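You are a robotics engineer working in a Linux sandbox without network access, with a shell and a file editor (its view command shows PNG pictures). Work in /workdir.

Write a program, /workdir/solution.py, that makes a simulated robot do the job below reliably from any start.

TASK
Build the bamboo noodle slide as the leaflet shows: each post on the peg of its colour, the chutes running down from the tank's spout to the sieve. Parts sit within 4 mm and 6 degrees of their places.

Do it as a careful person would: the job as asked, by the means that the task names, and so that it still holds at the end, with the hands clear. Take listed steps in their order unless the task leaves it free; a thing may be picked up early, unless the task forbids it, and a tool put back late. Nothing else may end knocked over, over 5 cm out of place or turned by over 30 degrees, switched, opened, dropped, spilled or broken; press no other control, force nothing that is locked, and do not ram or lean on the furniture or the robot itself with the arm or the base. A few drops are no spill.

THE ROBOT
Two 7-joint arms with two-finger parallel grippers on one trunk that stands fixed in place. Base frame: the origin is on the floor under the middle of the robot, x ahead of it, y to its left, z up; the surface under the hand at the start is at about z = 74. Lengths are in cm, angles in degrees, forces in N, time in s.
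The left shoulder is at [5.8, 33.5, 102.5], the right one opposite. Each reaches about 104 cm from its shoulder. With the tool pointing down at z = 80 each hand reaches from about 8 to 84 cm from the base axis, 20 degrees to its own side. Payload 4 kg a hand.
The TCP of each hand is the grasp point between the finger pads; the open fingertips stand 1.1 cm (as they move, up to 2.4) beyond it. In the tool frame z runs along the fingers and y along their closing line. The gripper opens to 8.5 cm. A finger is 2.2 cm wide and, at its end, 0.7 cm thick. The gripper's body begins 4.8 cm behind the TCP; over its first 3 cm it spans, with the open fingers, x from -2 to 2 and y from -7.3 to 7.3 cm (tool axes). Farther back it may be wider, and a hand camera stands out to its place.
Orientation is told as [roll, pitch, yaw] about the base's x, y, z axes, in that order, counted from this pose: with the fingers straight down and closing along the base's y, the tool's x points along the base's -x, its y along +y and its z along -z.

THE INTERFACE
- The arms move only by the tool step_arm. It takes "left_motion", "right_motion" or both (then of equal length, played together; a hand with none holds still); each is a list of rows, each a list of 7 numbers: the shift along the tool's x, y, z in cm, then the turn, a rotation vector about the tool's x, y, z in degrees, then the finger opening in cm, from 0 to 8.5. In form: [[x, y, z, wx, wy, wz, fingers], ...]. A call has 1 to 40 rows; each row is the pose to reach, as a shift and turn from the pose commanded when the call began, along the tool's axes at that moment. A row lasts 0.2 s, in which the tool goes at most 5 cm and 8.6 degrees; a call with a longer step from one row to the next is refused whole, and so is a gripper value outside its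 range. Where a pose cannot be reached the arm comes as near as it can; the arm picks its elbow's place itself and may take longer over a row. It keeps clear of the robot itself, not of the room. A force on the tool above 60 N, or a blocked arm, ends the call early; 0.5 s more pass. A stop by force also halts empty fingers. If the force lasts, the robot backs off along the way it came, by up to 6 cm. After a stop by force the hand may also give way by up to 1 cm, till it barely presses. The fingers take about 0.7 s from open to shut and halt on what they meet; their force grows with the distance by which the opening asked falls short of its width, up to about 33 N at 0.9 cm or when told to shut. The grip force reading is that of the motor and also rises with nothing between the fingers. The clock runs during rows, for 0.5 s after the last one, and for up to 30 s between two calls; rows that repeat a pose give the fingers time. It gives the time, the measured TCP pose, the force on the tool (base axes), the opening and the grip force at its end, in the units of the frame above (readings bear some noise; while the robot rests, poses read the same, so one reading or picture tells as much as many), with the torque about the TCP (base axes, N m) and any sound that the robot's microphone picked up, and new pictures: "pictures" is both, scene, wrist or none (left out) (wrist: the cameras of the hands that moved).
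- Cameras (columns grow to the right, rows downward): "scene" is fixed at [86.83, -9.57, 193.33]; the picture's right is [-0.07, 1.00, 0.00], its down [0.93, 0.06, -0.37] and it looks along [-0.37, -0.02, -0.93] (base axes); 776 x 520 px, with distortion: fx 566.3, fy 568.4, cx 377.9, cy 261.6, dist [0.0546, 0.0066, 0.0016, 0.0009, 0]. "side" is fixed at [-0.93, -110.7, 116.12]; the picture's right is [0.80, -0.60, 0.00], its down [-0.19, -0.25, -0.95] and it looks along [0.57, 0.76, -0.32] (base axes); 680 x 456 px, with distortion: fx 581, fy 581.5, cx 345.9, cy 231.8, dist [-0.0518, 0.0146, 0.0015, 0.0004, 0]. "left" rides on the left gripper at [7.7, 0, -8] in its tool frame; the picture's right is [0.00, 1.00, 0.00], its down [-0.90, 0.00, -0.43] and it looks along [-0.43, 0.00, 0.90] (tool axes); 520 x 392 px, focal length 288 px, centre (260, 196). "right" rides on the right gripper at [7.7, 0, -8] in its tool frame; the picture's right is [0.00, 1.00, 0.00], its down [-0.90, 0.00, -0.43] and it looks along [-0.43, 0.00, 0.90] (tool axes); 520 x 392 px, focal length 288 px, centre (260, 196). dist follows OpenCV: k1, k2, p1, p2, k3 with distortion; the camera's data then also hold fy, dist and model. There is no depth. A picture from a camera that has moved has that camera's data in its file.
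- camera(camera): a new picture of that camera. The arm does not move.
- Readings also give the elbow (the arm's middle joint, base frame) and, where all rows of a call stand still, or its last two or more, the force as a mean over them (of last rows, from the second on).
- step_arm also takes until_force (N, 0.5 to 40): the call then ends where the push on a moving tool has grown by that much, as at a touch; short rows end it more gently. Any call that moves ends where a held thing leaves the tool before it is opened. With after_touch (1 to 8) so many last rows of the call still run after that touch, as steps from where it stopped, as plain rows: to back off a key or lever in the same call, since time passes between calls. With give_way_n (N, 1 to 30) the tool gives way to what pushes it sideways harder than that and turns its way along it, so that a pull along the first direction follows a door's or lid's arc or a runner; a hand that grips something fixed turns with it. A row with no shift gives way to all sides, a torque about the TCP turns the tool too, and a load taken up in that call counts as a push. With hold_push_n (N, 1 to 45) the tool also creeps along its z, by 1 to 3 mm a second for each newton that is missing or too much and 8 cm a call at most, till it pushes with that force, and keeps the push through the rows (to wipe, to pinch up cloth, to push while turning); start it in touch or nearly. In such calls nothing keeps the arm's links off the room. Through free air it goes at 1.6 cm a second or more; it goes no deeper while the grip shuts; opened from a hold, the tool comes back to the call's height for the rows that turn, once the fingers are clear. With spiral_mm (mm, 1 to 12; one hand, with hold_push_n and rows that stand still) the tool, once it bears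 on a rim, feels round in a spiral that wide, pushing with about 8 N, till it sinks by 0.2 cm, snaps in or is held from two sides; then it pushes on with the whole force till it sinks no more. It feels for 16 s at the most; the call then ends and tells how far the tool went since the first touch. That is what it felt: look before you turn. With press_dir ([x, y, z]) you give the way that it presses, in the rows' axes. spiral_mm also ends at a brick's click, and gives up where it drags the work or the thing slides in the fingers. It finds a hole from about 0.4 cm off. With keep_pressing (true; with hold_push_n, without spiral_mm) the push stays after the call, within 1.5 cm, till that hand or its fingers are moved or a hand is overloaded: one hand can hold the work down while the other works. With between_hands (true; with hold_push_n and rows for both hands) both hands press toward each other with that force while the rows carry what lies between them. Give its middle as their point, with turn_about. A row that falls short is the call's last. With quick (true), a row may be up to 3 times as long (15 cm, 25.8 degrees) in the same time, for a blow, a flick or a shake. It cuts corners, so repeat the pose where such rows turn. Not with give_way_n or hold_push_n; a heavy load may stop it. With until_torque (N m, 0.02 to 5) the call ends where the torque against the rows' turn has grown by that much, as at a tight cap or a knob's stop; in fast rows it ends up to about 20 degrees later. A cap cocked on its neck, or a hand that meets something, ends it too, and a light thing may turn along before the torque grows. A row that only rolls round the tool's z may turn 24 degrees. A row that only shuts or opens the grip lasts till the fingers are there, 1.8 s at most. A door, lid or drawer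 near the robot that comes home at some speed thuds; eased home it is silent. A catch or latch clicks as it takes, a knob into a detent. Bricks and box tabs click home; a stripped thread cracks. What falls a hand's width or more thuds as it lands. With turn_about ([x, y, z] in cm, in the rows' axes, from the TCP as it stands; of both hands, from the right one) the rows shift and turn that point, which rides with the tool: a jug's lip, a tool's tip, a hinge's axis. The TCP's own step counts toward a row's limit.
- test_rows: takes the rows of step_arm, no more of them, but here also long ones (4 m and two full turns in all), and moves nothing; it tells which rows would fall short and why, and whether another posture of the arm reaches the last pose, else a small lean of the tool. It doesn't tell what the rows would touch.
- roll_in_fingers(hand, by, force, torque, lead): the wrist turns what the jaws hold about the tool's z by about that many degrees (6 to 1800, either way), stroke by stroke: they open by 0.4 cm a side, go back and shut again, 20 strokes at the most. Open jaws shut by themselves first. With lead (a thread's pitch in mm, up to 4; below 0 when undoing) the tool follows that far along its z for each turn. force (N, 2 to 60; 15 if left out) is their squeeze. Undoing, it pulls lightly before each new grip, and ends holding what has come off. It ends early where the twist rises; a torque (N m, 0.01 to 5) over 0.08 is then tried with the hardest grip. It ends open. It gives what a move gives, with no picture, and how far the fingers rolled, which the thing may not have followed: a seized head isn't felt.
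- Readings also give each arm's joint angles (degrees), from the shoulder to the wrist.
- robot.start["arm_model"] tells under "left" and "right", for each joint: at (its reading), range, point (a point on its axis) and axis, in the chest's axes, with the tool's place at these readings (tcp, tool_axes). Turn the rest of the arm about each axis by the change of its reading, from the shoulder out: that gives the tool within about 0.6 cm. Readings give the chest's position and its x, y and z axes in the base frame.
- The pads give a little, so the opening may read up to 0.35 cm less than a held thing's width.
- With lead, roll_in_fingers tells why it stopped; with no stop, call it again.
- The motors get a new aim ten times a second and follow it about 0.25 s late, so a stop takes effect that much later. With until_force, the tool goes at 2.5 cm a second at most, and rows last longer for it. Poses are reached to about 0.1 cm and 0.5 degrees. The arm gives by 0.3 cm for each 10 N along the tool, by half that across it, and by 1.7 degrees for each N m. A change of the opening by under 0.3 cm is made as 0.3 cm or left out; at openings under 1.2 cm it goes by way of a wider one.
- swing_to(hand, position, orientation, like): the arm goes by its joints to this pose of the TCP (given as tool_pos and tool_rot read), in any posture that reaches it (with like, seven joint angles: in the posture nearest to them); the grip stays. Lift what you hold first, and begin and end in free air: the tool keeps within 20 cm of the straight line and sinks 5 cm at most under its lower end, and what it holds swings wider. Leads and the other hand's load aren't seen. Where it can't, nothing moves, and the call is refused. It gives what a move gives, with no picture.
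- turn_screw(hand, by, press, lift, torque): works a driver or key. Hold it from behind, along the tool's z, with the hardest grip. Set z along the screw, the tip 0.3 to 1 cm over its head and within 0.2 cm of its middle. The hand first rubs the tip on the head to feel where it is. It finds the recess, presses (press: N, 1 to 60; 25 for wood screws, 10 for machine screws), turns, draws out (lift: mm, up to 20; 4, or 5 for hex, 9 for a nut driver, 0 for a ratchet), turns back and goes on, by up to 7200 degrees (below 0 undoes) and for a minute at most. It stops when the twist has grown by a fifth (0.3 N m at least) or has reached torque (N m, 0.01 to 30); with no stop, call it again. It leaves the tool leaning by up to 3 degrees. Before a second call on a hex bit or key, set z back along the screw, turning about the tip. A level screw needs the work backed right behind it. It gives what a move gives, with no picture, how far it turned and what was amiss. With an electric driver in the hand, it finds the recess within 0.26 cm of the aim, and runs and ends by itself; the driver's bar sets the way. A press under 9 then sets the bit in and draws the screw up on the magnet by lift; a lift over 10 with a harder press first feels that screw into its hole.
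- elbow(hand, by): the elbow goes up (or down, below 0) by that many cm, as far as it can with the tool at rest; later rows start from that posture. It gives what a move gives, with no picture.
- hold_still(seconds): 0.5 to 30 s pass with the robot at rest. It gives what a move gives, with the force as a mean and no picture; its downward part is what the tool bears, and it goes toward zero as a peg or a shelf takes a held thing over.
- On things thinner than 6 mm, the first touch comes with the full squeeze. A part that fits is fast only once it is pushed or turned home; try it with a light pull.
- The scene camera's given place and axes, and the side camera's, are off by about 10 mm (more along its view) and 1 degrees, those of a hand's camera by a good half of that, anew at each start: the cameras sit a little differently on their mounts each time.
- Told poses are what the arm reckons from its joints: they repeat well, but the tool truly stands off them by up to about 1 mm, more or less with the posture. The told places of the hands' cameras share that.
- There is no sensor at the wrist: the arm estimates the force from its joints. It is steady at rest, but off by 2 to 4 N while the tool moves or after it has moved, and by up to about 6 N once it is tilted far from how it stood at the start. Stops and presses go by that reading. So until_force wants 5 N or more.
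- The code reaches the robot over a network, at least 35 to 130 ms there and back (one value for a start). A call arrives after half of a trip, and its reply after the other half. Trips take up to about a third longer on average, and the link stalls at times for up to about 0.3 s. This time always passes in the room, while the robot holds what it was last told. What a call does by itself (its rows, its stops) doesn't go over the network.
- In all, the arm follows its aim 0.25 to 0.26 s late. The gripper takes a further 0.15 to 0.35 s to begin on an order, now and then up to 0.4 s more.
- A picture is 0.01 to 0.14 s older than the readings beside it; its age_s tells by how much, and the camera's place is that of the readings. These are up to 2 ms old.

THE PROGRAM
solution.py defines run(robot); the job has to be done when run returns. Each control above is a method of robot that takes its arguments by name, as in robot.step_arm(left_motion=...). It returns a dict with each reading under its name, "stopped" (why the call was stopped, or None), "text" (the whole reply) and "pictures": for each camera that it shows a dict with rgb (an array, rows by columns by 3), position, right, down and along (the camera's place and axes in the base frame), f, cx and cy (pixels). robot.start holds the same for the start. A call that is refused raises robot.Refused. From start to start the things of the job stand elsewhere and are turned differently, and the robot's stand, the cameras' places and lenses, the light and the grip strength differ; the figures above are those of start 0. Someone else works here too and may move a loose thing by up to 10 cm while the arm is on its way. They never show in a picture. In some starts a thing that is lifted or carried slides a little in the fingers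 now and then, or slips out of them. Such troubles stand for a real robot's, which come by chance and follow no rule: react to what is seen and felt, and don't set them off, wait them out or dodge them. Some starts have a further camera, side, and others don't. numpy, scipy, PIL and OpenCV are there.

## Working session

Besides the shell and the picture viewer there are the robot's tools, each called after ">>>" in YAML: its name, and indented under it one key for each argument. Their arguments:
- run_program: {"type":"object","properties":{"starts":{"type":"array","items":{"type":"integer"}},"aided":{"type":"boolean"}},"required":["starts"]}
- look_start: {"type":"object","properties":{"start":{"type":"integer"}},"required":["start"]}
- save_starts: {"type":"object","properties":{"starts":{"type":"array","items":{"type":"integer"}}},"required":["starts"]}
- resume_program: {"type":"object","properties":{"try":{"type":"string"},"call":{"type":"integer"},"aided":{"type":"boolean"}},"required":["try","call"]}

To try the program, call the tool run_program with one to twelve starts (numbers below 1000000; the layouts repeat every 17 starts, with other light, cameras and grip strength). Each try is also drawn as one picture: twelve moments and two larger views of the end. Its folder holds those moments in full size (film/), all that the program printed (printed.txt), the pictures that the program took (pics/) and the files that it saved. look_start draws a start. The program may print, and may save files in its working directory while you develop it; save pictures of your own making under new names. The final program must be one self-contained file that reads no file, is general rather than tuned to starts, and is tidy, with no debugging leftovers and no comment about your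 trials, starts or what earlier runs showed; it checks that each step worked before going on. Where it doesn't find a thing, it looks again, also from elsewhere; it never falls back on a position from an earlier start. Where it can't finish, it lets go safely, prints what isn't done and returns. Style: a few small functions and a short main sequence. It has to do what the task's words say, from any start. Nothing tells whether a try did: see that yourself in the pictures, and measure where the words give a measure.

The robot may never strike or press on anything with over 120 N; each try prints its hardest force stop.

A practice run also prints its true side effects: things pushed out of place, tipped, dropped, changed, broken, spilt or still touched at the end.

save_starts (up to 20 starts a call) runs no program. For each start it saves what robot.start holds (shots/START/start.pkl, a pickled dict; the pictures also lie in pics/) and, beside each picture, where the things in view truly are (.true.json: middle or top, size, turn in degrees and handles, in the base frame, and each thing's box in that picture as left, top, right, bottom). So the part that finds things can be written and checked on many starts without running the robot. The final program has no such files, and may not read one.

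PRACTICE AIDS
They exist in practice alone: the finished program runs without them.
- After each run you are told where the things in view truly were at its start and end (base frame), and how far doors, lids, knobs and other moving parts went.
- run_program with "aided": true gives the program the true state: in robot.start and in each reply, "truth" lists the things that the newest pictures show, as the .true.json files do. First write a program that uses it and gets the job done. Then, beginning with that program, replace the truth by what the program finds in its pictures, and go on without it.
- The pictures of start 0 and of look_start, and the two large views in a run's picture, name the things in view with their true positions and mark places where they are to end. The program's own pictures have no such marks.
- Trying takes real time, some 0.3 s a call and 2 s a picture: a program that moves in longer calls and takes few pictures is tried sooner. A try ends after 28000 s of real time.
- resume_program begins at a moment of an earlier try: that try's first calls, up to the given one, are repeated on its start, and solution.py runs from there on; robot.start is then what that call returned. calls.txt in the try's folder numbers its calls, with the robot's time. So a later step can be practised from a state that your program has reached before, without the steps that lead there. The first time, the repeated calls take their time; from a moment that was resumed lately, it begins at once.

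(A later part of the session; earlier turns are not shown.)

>>> run_program:
  starts: [81,82,83,84,85,86,87,88,89,90,91,92]

```text
start 81: the program ran to its end; ended at 787 s after 320 calls; force stops 0; side effects: none; picture: runs/049_start81/film.png
truly, at the start (base frame, cm): noodle slide base middle [52.0, -14.0, 75.7], turned -90.0 degrees; red-banded bamboo post middle [46.5, 7.8, 77.3], turned 83.0 degrees; red-banded bamboo post middle [82.4, 20.7, 76.5], turned 164.0 degrees; yellow-banded bamboo post middle [56.0, 14.2, 79.2], turned -90.0 degrees; yellow-banded bamboo post middle [47.8, 24.1, 79.2], turned -128.0 degrees; blue-banded bamboo post middle [56.0, 20.4, 81.1], turned -90.0 degrees; blue-banded bamboo post middle [62.8, 20.4, 81.1], turned -90.0 degrees; white-banded bamboo post middle [56.0, 26.6, 82.8], turned -90.0 degrees; white-banded bamboo post middle [62.8, 26.6, 82.8], turned -90.0 degrees; bamboo chute middle [53.0, -44.8, 77.2], turned 93.0 degrees; bamboo chute middle [60.5, -53.3, 77.2], turned -87.0 degrees; bamboo chute middle [66.5, -44.1, 77.2], turned -87.0 degrees; bamboo water tank middle [48.3, 33.3, 78.0], turned 93.0 degrees; cane spout middle [56.8, 33.8, 74.6], turned 31.0 degrees; tank lid middle [37.5, 32.1, 75.7], turned -5.0 degrees; striped dipping cup middle [48.2, 16.7, 77.1], turned -90.0 degrees
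truly, at the end (base frame, cm): noodle slide base middle [52.0, -14.0, 75.7], turned -90.0 degrees; red-banded bamboo post middle [42.9, -23.1, 78.1], turned 82.0 degrees; red-banded bamboo post middle [42.9, -12.1, 78.1], turned 74.0 degrees; yellow-banded bamboo post middle [58.4, -24.5, 80.0], turned -90.0 degrees; yellow-banded bamboo post middle [47.4, -24.5, 80.0], turned 156.0 degrees; blue-banded bamboo post middle [60.2, -20.0, 81.9], turned 135.0 degrees; blue-banded bamboo post middle [60.2, -9.0, 81.9], turned -105.0 degrees; white-banded bamboo post middle [57.6, -1.8, 83.6], turned -90.0 degrees; white-banded bamboo post middle [62.8, -1.8, 83.6], turned -75.0 degrees; bamboo chute middle [42.9, -17.6, 82.0], turned 90.0 degrees; bamboo chute middle [60.2, -14.5, 89.6], turned -90.0 degrees; bamboo chute middle [52.9, -24.5, 85.8], turned 180.0 degrees; bamboo water tank middle [60.3, -2.6, 94.6], turned -90.0 degrees; cane spout middle [60.3, -7.4, 93.9], turned -89.0 degrees; tank lid middle [60.2, -1.8, 99.2], turned -171.0 degrees; striped dipping cup middle [51.8, -18.1, 77.9], turned -44.0 degrees
Trying again: things have moved.
Trying again: things have moved.
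The slide is built.

start 82: the program ran to its end; ended at 697 s after 286 calls; force stops 0; side effects: none; picture: runs/049_start82/film.png
truly, at the start (base frame, cm): noodle slide base middle [52.1, -28.3, 75.7], turned -90.0 degrees; red-banded bamboo post middle [56.0, -7.0, 77.3], turned -90.0 degrees; red-banded bamboo post middle [40.5, 18.8, 76.5], turned 89.0 degrees; yellow-banded bamboo post middle [56.0, -0.8, 79.2], turned -90.0 degrees; yellow-banded bamboo post middle [73.4, 15.2, 78.4], turned 116.0 degrees; blue-banded bamboo post middle [56.0, 5.4, 81.1], turned -90.0 degrees; blue-banded bamboo post middle [62.8, 5.4, 81.1], turned -90.0 degrees; white-banded bamboo post middle [56.0, 11.6, 82.8], turned -90.0 degrees; white-banded bamboo post middle [62.8, 11.6, 82.8], turned -90.0 degrees; bamboo chute middle [52.1, -60.1, 77.2], turned 87.0 degrees; bamboo chute middle [58.9, -60.5, 77.2], turned 87.0 degrees; bamboo chute middle [72.6, -67.2, 76.9], turned -16.0 degrees; bamboo water tank middle [52.1, 23.2, 78.0], turned -83.0 degrees; cane spout middle [32.2, 11.6, 74.6], turned 114.0 degrees; tank lid middle [62.7, 19.8, 75.3], turned 147.0 degrees; striped dipping cup middle [48.2, 1.7, 77.1], turned -90.0 degrees
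truly, at the end (base frame, cm): noodle slide base middle [52.1, -28.3, 75.7], turned -90.0 degrees; red-banded bamboo post middle [43.0, -26.4, 78.1], turned -88.0 degrees; red-banded bamboo post middle [43.0, -37.4, 78.1], turned 89.0 degrees; yellow-banded bamboo post middle [58.5, -38.7, 80.0], turned -90.0 degrees; yellow-banded bamboo post middle [47.5, -38.8, 80.0], turned 117.0 degrees; blue-banded bamboo post middle [60.3, -23.2, 81.9], turned -105.0 degrees; blue-banded bamboo post middle [60.3, -34.2, 81.9], turned 135.0 degrees; white-banded bamboo post middle [62.8, -16.1, 83.6], turned -105.0 degrees; white-banded bamboo post middle [57.6, -16.1, 83.6], turned -90.0 degrees; bamboo chute middle [60.3, -28.7, 89.6], turned -90.0 degrees; bamboo chute middle [53.0, -38.7, 85.8], turned -180.0 degrees; bamboo chute middle [43.0, -31.9, 82.0], turned 90.0 degrees; bamboo water tank middle [60.2, -16.9, 94.6], turned -90.0 degrees; cane spout middle [60.3, -21.7, 93.9], turned -88.0 degrees; tank lid middle [60.2, -16.1, 99.2], turned 97.0 degrees; striped dipping cup middle [52.7, -24.5, 77.9], turned -89.0 degrees
Trying again: things have moved.
The slide is built.

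start 83: the program ran to its end; ended at 678 s after 278 calls; force stops 0; side effects: none; picture: runs/049_start83/film.png
truly, at the start (base frame, cm): noodle slide base middle [52.4, -29.0, 75.7], turned -91.0 degrees; red-banded bamboo post middle [56.0, -7.0, 77.3], turned -90.0 degrees; red-banded bamboo post middle [65.9, 19.2, 76.5], turned -83.0 degrees; yellow-banded bamboo post middle [56.0, -0.8, 79.2], turned -90.0 degrees; yellow-banded bamboo post middle [39.2, 12.9, 79.2], turned -33.0 degrees; blue-banded bamboo post middle [56.0, 5.4, 81.1], turned -90.0 degrees; blue-banded bamboo post middle [62.8, 5.4, 81.1], turned -90.0 degrees; white-banded bamboo post middle [56.0, 11.6, 82.8], turned -90.0 degrees; white-banded bamboo post middle [62.8, 11.6, 82.8], turned -90.0 degrees; bamboo chute middle [49.6, -59.6, 77.2], turned 90.0 degrees; bamboo chute middle [40.6, -79.1, 76.4], turned -170.0 degrees; bamboo chute middle [62.0, -54.7, 77.2], turned 137.0 degrees; bamboo water tank middle [47.4, 9.3, 78.8], turned -90.0 degrees; cane spout middle [69.7, 10.5, 74.6], turned -68.0 degrees; tank lid middle [51.5, 20.2, 75.3], turned -111.0 degrees; striped dipping cup middle [48.0, -6.8, 77.1], turned -141.0 degrees
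truly, at the end (base frame, cm): noodle slide base middle [52.4, -29.0, 75.7], turned -91.0 degrees; red-banded bamboo post middle [43.3, -38.0, 78.1], turned -91.0 degrees; red-banded bamboo post middle [43.4, -27.0, 78.1], turned -129.0 degrees; yellow-banded bamboo post middle [58.7, -39.5, 80.0], turned -90.0 degrees; yellow-banded bamboo post middle [47.7, -39.4, 80.0], turned -34.0 degrees; blue-banded bamboo post middle [60.7, -24.0, 81.9], turned -106.0 degrees; blue-banded bamboo post middle [60.6, -35.0, 81.9], turned 134.0 degrees; white-banded bamboo post middle [63.3, -16.8, 83.6], turned -106.0 degrees; white-banded bamboo post middle [58.1, -16.8, 83.6], turned -91.0 degrees; bamboo chute middle [60.7, -29.6, 89.6], turned -90.0 degrees; bamboo chute middle [43.3, -32.5, 82.0], turned 89.0 degrees; bamboo chute middle [53.3, -39.5, 85.8], turned 179.0 degrees; bamboo water tank middle [60.7, -17.6, 94.6], turned -90.0 degrees; cane spout middle [60.8, -22.4, 93.9], turned -90.0 degrees; tank lid middle [60.7, -16.9, 99.2], turned -112.0 degrees; striped dipping cup middle [53.1, -25.1, 77.9], turned -139.0 degrees
The slide is built.

start 84: the program ran to its end; ended at 654 s after 287 calls; force stops 0; side effects: none; picture: runs/049_start84/film.png
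truly, at the start (base frame, cm): noodle slide base middle [47.7, -25.0, 75.7], turned -89.0 degrees; red-banded bamboo post middle [51.0, -2.0, 77.3], turned -90.0 degrees; red-banded bamboo post middle [73.9, 9.4, 76.5], turned 60.0 degrees; yellow-banded bamboo post middle [51.0, 4.2, 79.2], turned -90.0 degrees; yellow-banded bamboo post middle [58.1, 6.0, 79.2], turned 22.0 degrees; blue-banded bamboo post middle [51.0, 10.4, 81.1], turned -90.0 degrees; blue-banded bamboo post middle [57.8, 10.4, 81.1], turned -90.0 degrees; white-banded bamboo post middle [51.0, 16.6, 82.8], turned -90.0 degrees; white-banded bamboo post middle [57.8, 16.6, 82.8], turned -90.0 degrees; bamboo chute middle [47.1, -55.4, 77.2], turned 94.0 degrees; bamboo chute middle [54.1, -60.8, 77.2], turned -89.0 degrees; bamboo chute middle [60.7, -54.5, 77.2], turned -86.0 degrees; bamboo water tank middle [31.7, 23.3, 78.4], turned 10.0 degrees; cane spout middle [33.6, 10.1, 75.4], turned -178.0 degrees; tank lid middle [44.7, 27.9, 75.3], turned 166.0 degrees; striped dipping cup middle [43.2, 6.7, 77.1], turned -90.0 degrees
truly, at the end (base frame, cm): noodle slide base middle [47.7, -25.0, 75.7], turned -89.0 degrees; red-banded bamboo post middle [38.6, -23.2, 78.1], turned -89.0 degrees; red-banded bamboo post middle [38.7, -34.2, 78.1], turned 17.0 degrees; yellow-banded bamboo post middle [54.3, -35.4, 80.0], turned -89.0 degrees; yellow-banded bamboo post middle [43.3, -35.5, 80.0], turned 38.0 degrees; blue-banded bamboo post middle [55.8, -19.8, 81.9], turned -90.0 degrees; blue-banded bamboo post middle [56.0, -30.9, 81.9], turned 76.0 degrees; white-banded bamboo post middle [53.1, -12.7, 83.6], turned -105.0 degrees; white-banded bamboo post middle [58.4, -12.7, 83.6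], turned -89.0 degrees; bamboo chute middle [38.7, -28.7, 82.0], turned 91.0 degrees; bamboo chute middle [48.8, -35.5, 85.8], turned -179.0 degrees; bamboo chute middle [55.9, -25.4, 89.6], turned -89.0 degrees; bamboo water tank middle [55.7, -13.5, 94.6], turned -90.0 degrees; cane spout middle [55.7, -18.4, 93.9], turned -89.0 degrees; tank lid middle [55.7, -12.7, 99.2], turned 166.0 degrees; striped dipping cup middle [48.3, -21.2, 77.9], turned -89.0 degrees
The slide is built.

start 85: the program ran to its end; ended at 764 s after 320 calls; force stops 0; side effects: none; picture: runs/049_start85/film.png
truly, at the start (base frame, cm): noodle slide base middle [48.6, -19.3, 75.7], turned -91.0 degrees; red-banded bamboo post middle [51.0, 3.0, 77.3], turned -90.0 degrees; red-banded bamboo post middle [37.2, 14.3, 77.3], turned -138.0 degrees; yellow-banded bamboo post middle [51.0, 9.2, 79.2], turned -90.0 degrees; yellow-banded bamboo post middle [61.6, 36.2, 78.4], turned -4.0 degrees; blue-banded bamboo post middle [51.0, 15.4, 81.1], turned -90.0 degrees; blue-banded bamboo post middle [57.8, 15.4, 81.1], turned -90.0 degrees; white-banded bamboo post middle [51.0, 21.6, 82.8], turned -90.0 degrees; white-banded bamboo post middle [57.8, 21.6, 82.8], turned -90.0 degrees; bamboo chute middle [44.6, -49.6, 77.2], turned 90.0 degrees; bamboo chute middle [51.4, -49.6, 77.2], turned 90.0 degrees; bamboo chute middle [73.7, -59.7, 76.4], turned -121.0 degrees; bamboo water tank middle [35.6, 24.9, 78.5], turned -142.0 degrees; cane spout middle [54.3, 5.4, 75.4], turned -91.0 degrees; tank lid middle [49.2, 30.4, 75.3], turned -135.0 degrees; striped dipping cup middle [43.2, 11.7, 77.1], turned -90.0 degrees
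truly, at the end (base frame, cm): noodle slide base middle [48.6, -19.3, 75.7], turned -91.0 degrees; red-banded bamboo post middle [39.5, -17.3, 78.1], turned -73.0 degrees; red-banded bamboo post middle [39.3, -28.3, 78.1], turned 161.0 degrees; yellow-banded bamboo post middle [54.7, -29.9, 80.0], turned -91.0 degrees; yellow-banded bamboo post middle [43.7, -29.8, 80.0], turned -49.0 degrees; blue-banded bamboo post middle [56.9, -14.5, 81.9], turned -91.0 degrees; blue-banded bamboo post middle [56.7, -25.5, 81.9], turned 134.0 degrees; white-banded bamboo post middle [54.4, -7.3, 83.6], turned -91.0 degrees; white-banded bamboo post middle [59.6, -7.3, 83.6], turned -60.0 degrees; bamboo chute middle [39.5, -22.8, 82.0], turned 89.0 degrees; bamboo chute middle [49.2, -29.8, 85.8], turned 179.0 degrees; bamboo chute middle [56.8, -20.0, 89.6], turned -91.0 degrees; bamboo water tank middle [57.0, -8.1, 94.6], turned -91.0 degrees; cane spout middle [56.9, -13.0, 93.9], turned 89.0 degrees; tank lid middle [57.0, -7.3, 99.2], turned 149.0 degrees; striped dipping cup middle [49.3, -15.6, 77.9], turned -91.0 degrees
Trying again: the tub does not sit in its place.
Trying again: the tub does not sit in its place.
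The slide is built.

start 86: the program ran to its end; ended at 800 s after 341 calls; force stops 0; side effects: none; picture: runs/049_start86/film.png
truly, at the start (base frame, cm): noodle slide base middle [50.6, -24.8, 75.7], turned -89.0 degrees; red-banded bamboo post middle [51.0, -2.0, 77.3], turned -90.0 degrees; red-banded bamboo post middle [55.5, -4.5, 77.3], turned 112.0 degrees; yellow-banded bamboo post middle [51.0, 4.2, 79.2], turned -90.0 degrees; yellow-banded bamboo post middle [28.3, 11.3, 78.4], turned 20.0 degrees; blue-banded bamboo post middle [51.0, 10.4, 81.1], turned -90.0 degrees; blue-banded bamboo post middle [57.8, 10.4, 81.1], turned -90.0 degrees; white-banded bamboo post middle [51.0, 16.6, 82.8], turned -90.0 degrees; white-banded bamboo post middle [57.8, 16.6, 82.8], turned -90.0 degrees; bamboo chute middle [47.2, -54.1, 77.2], turned 90.0 degrees; bamboo chute middle [54.0, -54.1, 77.2], turned 90.0 degrees; bamboo chute middle [60.8, -54.1, 77.2], turned -90.0 degrees; bamboo water tank middle [60.2, 26.8, 78.0], turned 53.0 degrees; cane spout middle [26.7, 16.7, 74.6], turned 113.0 degrees; tank lid middle [35.2, 6.7, 76.1], turned -90.0 degrees; striped dipping cup middle [45.5, 9.0, 77.1], turned -179.0 degrees
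truly, at the end (base frame, cm): noodle slide base middle [50.6, -24.8, 75.7], turned -89.0 degrees; red-banded bamboo post middle [41.5, -23.1, 78.1], turned -90.0 degrees; red-banded bamboo post middle [41.6, -34.1, 78.1], turned 99.0 degrees; yellow-banded bamboo post middle [46.2, -35.3, 80.0], turned -134.0 degrees; yellow-banded bamboo post middle [57.1, -35.2, 80.0], turned 19.0 degrees; blue-banded bamboo post middle [58.7, -19.7, 81.9], turned -90.0 degrees; blue-banded bamboo post middle [58.9, -30.7, 81.9], turned 76.0 degrees; white-banded bamboo post middle [56.0, -12.5, 83.6], turned -104.0 degrees; white-banded bamboo post middle [61.2, -12.5, 83.6], turned -89.0 degrees; bamboo chute middle [58.8, -25.2, 89.6], turned -89.0 degrees; bamboo chute middle [51.7, -35.3, 85.8], turned -179.0 degrees; bamboo chute middle [41.6, -28.6, 82.0], turned 91.0 degrees; bamboo water tank middle [58.6, -13.3, 94.6], turned -90.0 degrees; cane spout middle [58.7, -18.1, 93.9], turned 91.0 degrees; tank lid middle [58.6, -12.6, 99.2], turned -89.0 degrees; striped dipping cup middle [50.4, -28.8, 77.9], turned 135.0 degrees
Trying again: the tub does not sit in its place.
Trying again: the chute did not lift.
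The slide is built.

start 87: the program ran to its end; ended at 838 s after 346 calls; force stops 0; side effects: none; picture: runs/049_start87/film.png
truly, at the start (base frame, cm): noodle slide base middle [41.9, -8.5, 75.7], turned -90.0 degrees; red-banded bamboo post middle [46.0, 13.0, 77.3], turned -90.0 degrees; red-banded bamboo post middle [65.2, 33.0, 76.5], turned 56.0 degrees; yellow-banded bamboo post middle [46.0, 19.2, 79.2], turned -90.0 degrees; yellow-banded bamboo post middle [23.9, 23.3, 78.4], turned 105.0 degrees; blue-banded bamboo post middle [46.0, 25.4, 81.1], turned -90.0 degrees; blue-banded bamboo post middle [52.8, 25.4, 81.1], turned -90.0 degrees; white-banded bamboo post middle [46.0, 31.6, 82.8], turned -90.0 degrees; white-banded bamboo post middle [52.8, 31.6, 82.8], turned -90.0 degrees; bamboo chute middle [42.3, -40.5, 77.2], turned 83.0 degrees; bamboo chute middle [49.0, -41.3, 77.2], turned 83.0 degrees; bamboo chute middle [63.1, -46.5, 75.7], turned 72.0 degrees; bamboo water tank middle [44.1, 40.6, 78.0], turned -121.0 degrees; cane spout middle [50.1, 12.3, 75.4], turned 107.0 degrees; tank lid middle [32.0, 41.9, 75.3], turned -159.0 degrees; striped dipping cup middle [38.8, 19.4, 77.1], turned 11.0 degrees
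truly, at the end (base frame, cm): noodle slide base middle [41.9, -8.5, 75.7], turned -90.0 degrees; red-banded bamboo post middle [32.8, -6.6, 78.1], turned -88.0 degrees; red-banded bamboo post middle [32.8, -17.6, 78.1], turned 57.0 degrees; yellow-banded bamboo post middle [48.3, -18.9, 80.0], turned -90.0 degrees; yellow-banded bamboo post middle [37.3, -19.0, 80.0], turned 105.0 degrees; blue-banded bamboo post middle [50.1, -14.5, 81.9], turned 105.0 degrees; blue-banded bamboo post middle [50.1, -3.5, 81.9], turned -90.0 degrees; white-banded bamboo post middle [47.4, 3.7, 83.6], turned -90.0 degrees; white-banded bamboo post middle [52.6, 3.7, 83.6], turned -90.0 degrees; bamboo chute middle [42.8, -19.0, 85.8], turned 180.0 degrees; bamboo chute middle [32.8, -12.1, 82.0], turned 90.0 degrees; bamboo chute middle [50.1, -8.9, 89.6], turned -90.0 degrees; bamboo water tank middle [50.0, 2.9, 94.6], turned -90.0 degrees; cane spout middle [50.0, -1.8, 93.9], turned -90.0 degrees; tank lid middle [50.0, 3.7, 99.2], turned -99.0 degrees; striped dipping cup middle [41.5, -12.5, 77.9], turned 57.0 degrees
Trying again: the tub does not sit in its place.
The slide is built.

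start 88: the program ran to its end; ended at 651 s after 276 calls; force stops 0; side effects: none; picture: runs/049_start88/film.png
truly, at the start (base frame, cm): noodle slide base middle [49.2, -23.6, 75.7], turned -90.0 degrees; red-banded bamboo post middle [51.0, -2.0, 77.3], turned -90.0 degrees; red-banded bamboo post middle [33.5, 0.4, 77.3], turned -140.0 degrees; yellow-banded bamboo post middle [51.0, 4.2, 79.2], turned -90.0 degrees; yellow-banded bamboo post middle [63.7, 23.0, 78.4], turned -44.0 degrees; blue-banded bamboo post middle [51.0, 10.4, 81.1], turned -90.0 degrees; blue-banded bamboo post middle [57.8, 10.4, 81.1], turned -90.0 degrees; white-banded bamboo post middle [51.0, 16.6, 82.8], turned -90.0 degrees; white-banded bamboo post middle [57.8, 16.6, 82.8], turned -90.0 degrees; bamboo chute middle [45.9, -54.2, 77.2], turned 89.0 degrees; bamboo chute middle [52.7, -54.3, 77.2], turned 89.0 degrees; bamboo chute middle [59.5, -54.4, 77.2], turned -91.0 degrees; bamboo water tank middle [40.5, 29.1, 78.0], turned 58.0 degrees; cane spout middle [44.2, 14.5, 75.4], turned 33.0 degrees; tank lid middle [35.2, 6.7, 76.1], turned -90.0 degrees; striped dipping cup middle [43.2, 6.7, 77.1], turned -90.0 degrees
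truly, at the end (base frame, cm): noodle slide base middle [49.2, -23.6, 75.7], turned -90.0 degrees; red-banded bamboo post middle [40.1, -21.7, 78.1], turned -89.0 degrees; red-banded bamboo post middle [40.0, -32.6, 78.1], turned -141.0 degrees; yellow-banded bamboo post middle [55.6, -34.1, 80.0], turned -90.0 degrees; yellow-banded bamboo post middle [44.6, -34.0, 80.0], turned -15.0 degrees; blue-banded bamboo post middle [57.4, -18.5, 81.9], turned -90.0 degrees; blue-banded bamboo post middle [57.4, -29.6, 81.9], turned 135.0 degrees; white-banded bamboo post middle [54.8, -11.4, 83.6], turned -105.0 degrees; white-banded bamboo post middle [60.0, -11.4, 83.6], turned -90.0 degrees; bamboo chute middle [40.0, -27.1, 82.0], turned 90.0 degrees; bamboo chute middle [50.1, -34.1, 85.8], turned 180.0 degrees; bamboo chute middle [57.4, -24.1, 89.6], turned -90.0 degrees; bamboo water tank middle [57.4, -12.2, 94.6], turned -90.0 degrees; cane spout middle [57.4, -17.0, 93.9], turned -90.0 degrees; tank lid middle [57.5, -11.4, 99.2], turned -90.0 degrees; striped dipping cup middle [49.8, -19.7, 77.9], turned -90.0 degrees
The slide is built.

start 89: the program ran to its end; ended at 721 s after 296 calls; force stops 0; side effects: none; picture: runs/049_start89/film.png
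truly, at the start (base frame, cm): noodle slide base middle [43.6, -9.3, 75.7], turned -87.0 degrees; red-banded bamboo post middle [47.6, 11.9, 77.3], turned 151.0 degrees; red-banded bamboo post middle [35.3, 33.6, 77.3], turned 88.0 degrees; yellow-banded bamboo post middle [51.0, 19.2, 79.2], turned -90.0 degrees; yellow-banded bamboo post middle [32.6, 14.9, 79.2], turned -164.0 degrees; blue-banded bamboo post middle [51.0, 25.4, 81.1], turned -90.0 degrees; blue-banded bamboo post middle [57.8, 25.4, 81.1], turned -90.0 degrees; white-banded bamboo post middle [51.0, 31.6, 82.8], turned -90.0 degrees; white-banded bamboo post middle [57.8, 31.6, 82.8], turned -90.0 degrees; bamboo chute middle [47.3, -41.1, 77.2], turned 87.0 degrees; bamboo chute middle [54.1, -41.4, 77.2], turned 87.0 degrees; bamboo chute middle [60.9, -41.7, 77.2], turned -93.0 degrees; bamboo water tank middle [45.2, 39.7, 78.0], turned 5.0 degrees; cane spout middle [64.1, 34.0, 74.6], turned 153.0 degrees; tank lid middle [29.0, 29.1, 75.7], turned 1.0 degrees; striped dipping cup middle [43.2, 21.7, 77.1], turned -90.0 degrees
truly, at the end (base frame, cm): noodle slide base middle [43.6, -9.3, 75.7], turned -87.0 degrees; red-banded bamboo post middle [35.0, -18.8, 78.1], turned 139.0 degrees; red-banded bamboo post middle [34.5, -7.8, 78.1], turned -28.0 degrees; yellow-banded bamboo post middle [39.6, -20.0, 80.0], turned -132.0 degrees; yellow-banded bamboo post middle [50.6, -19.5, 80.0], turned -162.0 degrees; blue-banded bamboo post middle [52.2, -14.9, 81.9], turned 138.0 degrees; blue-banded bamboo post middle [51.6, -3.9, 81.9], turned -87.0 degrees; white-banded bamboo post middle [53.9, 3.4, 83.6], turned -88.0 degrees; white-banded bamboo post middle [48.7, 3.1, 83.6],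 turned -88.0 degrees; bamboo chute middle [34.8, -13.3, 82.0], turned 93.0 degrees; bamboo chute middle [51.9, -9.4, 89.6], turned -87.0 degrees; bamboo chute middle [45.1, -19.7, 85.8], turned -178.0 degrees; bamboo water tank middle [51.3, 2.5, 94.6], turned -87.0 degrees; cane spout middle [51.6, -2.4, 93.9], turned 93.0 degrees; tank lid middle [51.3, 3.2, 99.2], turned -72.0 degrees; striped dipping cup middle [44.1, -5.5, 77.9], turned -132.0 degrees
Trying again: the sieve did not lift.
Trying again: things have moved.
The slide is built.

start 90: the program ran to its end; ended at 692 s after 280 calls; force stops 0; side effects: none; picture: runs/049_start90/film.png
truly, at the start (base frame, cm): noodle slide base middle [49.2, -23.3, 75.7], turned -90.0 degrees; red-banded bamboo post middle [45.5, -2.3, 77.3], turned 47.0 degrees; red-banded bamboo post middle [56.7, 1.4, 77.3], turned 12.0 degrees; yellow-banded bamboo post middle [44.5, 12.4, 79.2], turned 74.0 degrees; yellow-banded bamboo post middle [62.5, 28.0, 78.4], turned -22.0 degrees; blue-banded bamboo post middle [51.0, 10.4, 81.1], turned -90.0 degrees; blue-banded bamboo post middle [57.8, 10.4, 81.1], turned -90.0 degrees; white-banded bamboo post middle [51.0, 16.6, 82.8], turned -90.0 degrees; white-banded bamboo post middle [57.8, 16.6, 82.8], turned -90.0 degrees; bamboo chute middle [45.0, -55.8, 77.2], turned 91.0 degrees; bamboo chute middle [51.8, -55.8, 77.2], turned 91.0 degrees; bamboo chute middle [59.7, -54.1, 77.2], turned 92.0 degrees; bamboo water tank middle [44.2, 25.2, 78.0], turned -25.0 degrees; cane spout middle [54.5, 17.7, 75.4], turned -91.0 degrees; tank lid middle [30.4, 1.7, 76.0], turned 107.0 degrees; striped dipping cup middle [43.2, 6.7, 77.1], turned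 -90.0 degrees
truly, at the end (base frame, cm): noodle slide base middle [49.2, -23.3, 75.7], turned -90.0 degrees; red-banded bamboo post middle [40.0, -32.3, 78.1], turned -29.0 degrees; red-banded bamboo post middle [40.0, -21.4, 78.1], turned 15.0 degrees; yellow-banded bamboo post middle [55.5, -33.8, 80.0], turned 74.0 degrees; yellow-banded bamboo post middle [44.5, -33.8, 80.0], turned -21.0 degrees; blue-banded bamboo post middle [57.4, -18.3, 81.9], turned -90.0 degrees; blue-banded bamboo post middle [57.3, -29.3, 81.9], turned 75.0 degrees; white-banded bamboo post middle [54.9, -11.1, 83.6], turned -105.0 degrees; white-banded bamboo post middle [60.1, -11.1, 83.6], turned -89.0 degrees; bamboo chute middle [57.4, -23.8, 89.6], turned -91.0 degrees; bamboo chute middle [50.0, -33.8, 85.8], turned 180.0 degrees; bamboo chute middle [40.0, -26.9, 82.0], turned 90.0 degrees; bamboo water tank middle [57.5, -11.9, 94.6], turned -89.0 degrees; cane spout middle [57.5, -16.7, 93.9], turned 90.0 degrees; tank lid middle [57.5, -11.2, 99.2], turned 18.0 degrees; striped dipping cup middle [49.8, -19.5, 77.9], turned -60.0 degrees
The slide is built.

start 91: the program ran to its end; ended at 788 s after 310 calls; force stops 0; side effects: none; picture: runs/049_start91/film.png
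truly, at the start (base frame, cm): noodle slide base middle [46.6, -23.3, 75.7], turned -90.0 degrees; red-banded bamboo post middle [47.5, -2.7, 77.3], turned 106.0 degrees; red-banded bamboo post middle [33.0, 22.4, 75.2], turned -3.0 degrees; yellow-banded bamboo post middle [51.0, 4.2, 79.2], turned -90.0 degrees; yellow-banded bamboo post middle [74.9, 17.2, 78.4], turned -128.0 degrees; blue-banded bamboo post middle [51.0, 10.4, 81.1], turned -90.0 degrees; blue-banded bamboo post middle [57.8, 10.4, 81.1], turned -90.0 degrees; white-banded bamboo post middle [51.0, 16.6, 82.8], turned -90.0 degrees; white-banded bamboo post middle [57.8, 16.6, 82.8], turned -90.0 degrees; bamboo chute middle [46.9, -55.1, 77.2], turned 92.0 degrees; bamboo chute middle [53.7, -54.8, 77.2], turned 92.0 degrees; bamboo chute middle [60.5, -54.6, 77.2], turned -88.0 degrees; bamboo water tank middle [39.5, 21.9, 78.5], turned -4.0 degrees; cane spout middle [63.5, 23.6, 74.6], turned 13.0 degrees; tank lid middle [55.0, 25.6, 75.3], turned 148.0 degrees; striped dipping cup middle [40.7, 2.6, 77.1], turned 171.0 degrees
truly, at the end (base frame, cm): noodle slide base middle [46.6, -23.3, 75.7], turned -90.0 degrees; red-banded bamboo post middle [37.5, -32.5, 78.1], turned 61.0 degrees; red-banded bamboo post middle [37.5, -21.5, 78.1], turned -120.0 degrees; yellow-banded bamboo post middle [53.0, -33.9, 80.0], turned -90.0 degrees; yellow-banded bamboo post middle [42.0, -33.8, 80.0], turned 171.0 degrees; blue-banded bamboo post middle [54.9, -18.4, 81.9], turned -90.0 degrees; blue-banded bamboo post middle [54.8, -29.4, 81.9], turned 75.0 degrees; white-banded bamboo post middle [52.2, -11.2, 83.6], turned -90.0 degrees; white-banded bamboo post middle [57.4, -11.2, 83.6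], turned -90.0 degrees; bamboo chute middle [37.5, -27.0, 82.0], turned 90.0 degrees; bamboo chute middle [54.9, -23.9, 89.6], turned -90.0 degrees; bamboo chute middle [47.5, -33.9, 85.8], turned 180.0 degrees; bamboo water tank middle [54.9, -12.0, 94.6], turned -90.0 degrees; cane spout middle [54.9, -16.8, 93.9], turned -89.0 degrees; tank lid middle [54.8, -11.2, 99.2], turned 89.0 degrees; striped dipping cup middle [47.3, -19.4, 77.9], turned 170.0 degrees
Trying again: things have moved.
The slide is built.

start 92: the program ran to its end; ended at 700 s after 285 calls; force stops 0; side effects: none; picture: runs/049_start92/film.png
truly, at the start (base frame, cm): noodle slide base middle [43.0, -8.8, 75.7], turned -92.0 degrees; red-banded bamboo post middle [46.0, 13.0, 77.3], turned -90.0 degrees; red-banded bamboo post middle [35.5, 39.2, 76.5], turned -126.0 degrees; yellow-banded bamboo post middle [46.0, 19.2, 79.2], turned -90.0 degrees; yellow-banded bamboo post middle [61.1, 32.3, 78.4], turned 105.0 degrees; blue-banded bamboo post middle [46.0, 25.4, 81.1], turned -90.0 degrees; blue-banded bamboo post middle [52.8, 25.4, 81.1], turned -90.0 degrees; white-banded bamboo post middle [46.0, 31.6, 82.8], turned -90.0 degrees; white-banded bamboo post middle [52.8, 31.6, 82.8], turned -90.0 degrees; bamboo chute middle [41.0, -40.9, 77.2], turned 90.0 degrees; bamboo chute middle [47.8, -40.9, 77.2], turned 90.0 degrees; bamboo chute middle [54.6, -40.9, 77.2], turned -90.0 degrees; bamboo water tank middle [44.1, 40.7, 78.0], turned 2.0 degrees; cane spout middle [37.1, 31.5, 75.4], turned 150.0 degrees; tank lid middle [30.2, 21.7, 76.1], turned -90.0 degrees; striped dipping cup middle [38.2, 21.7, 77.1], turned -90.0 degrees
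truly, at the end (base frame, cm): noodle slide base middle [43.0, -8.8, 75.7], turned -92.0 degrees; red-banded bamboo post middle [33.9, -6.7, 78.1], turned -92.0 degrees; red-banded bamboo post middle [33.7, -17.7, 78.1], turned -142.0 degrees; yellow-banded bamboo post middle [49.1, -19.5, 80.0], turned -92.0 degrees; yellow-banded bamboo post middle [38.2, -19.2, 80.0], turned 104.0 degrees; blue-banded bamboo post middle [51.1, -15.1, 81.9], turned 103.0 degrees; blue-banded bamboo post middle [51.4, -4.1, 81.9], turned -91.0 degrees; white-banded bamboo post middle [48.9, 3.2, 83.6], turned -92.0 degrees; white-banded bamboo post middle [54.1, 3.0, 83.6], turned -91.0 degrees; bamboo chute middle [51.3, -9.6, 89.6], turned -91.0 degrees; bamboo chute middle [43.7, -19.4, 85.8], turned 178.0 degrees; bamboo chute middle [33.8, -12.2, 82.0], turned 89.0 degrees; bamboo water tank middle [51.5, 2.3, 94.6], turned -92.0 degrees; cane spout middle [51.3, -2.5, 93.9], turned 89.0 degrees; tank lid middle [51.6, 3.0, 99.2], turned -92.0 degrees; striped dipping cup middle [43.7, -5.1, 77.9], turned -92.0 degrees
The slide is built.
```

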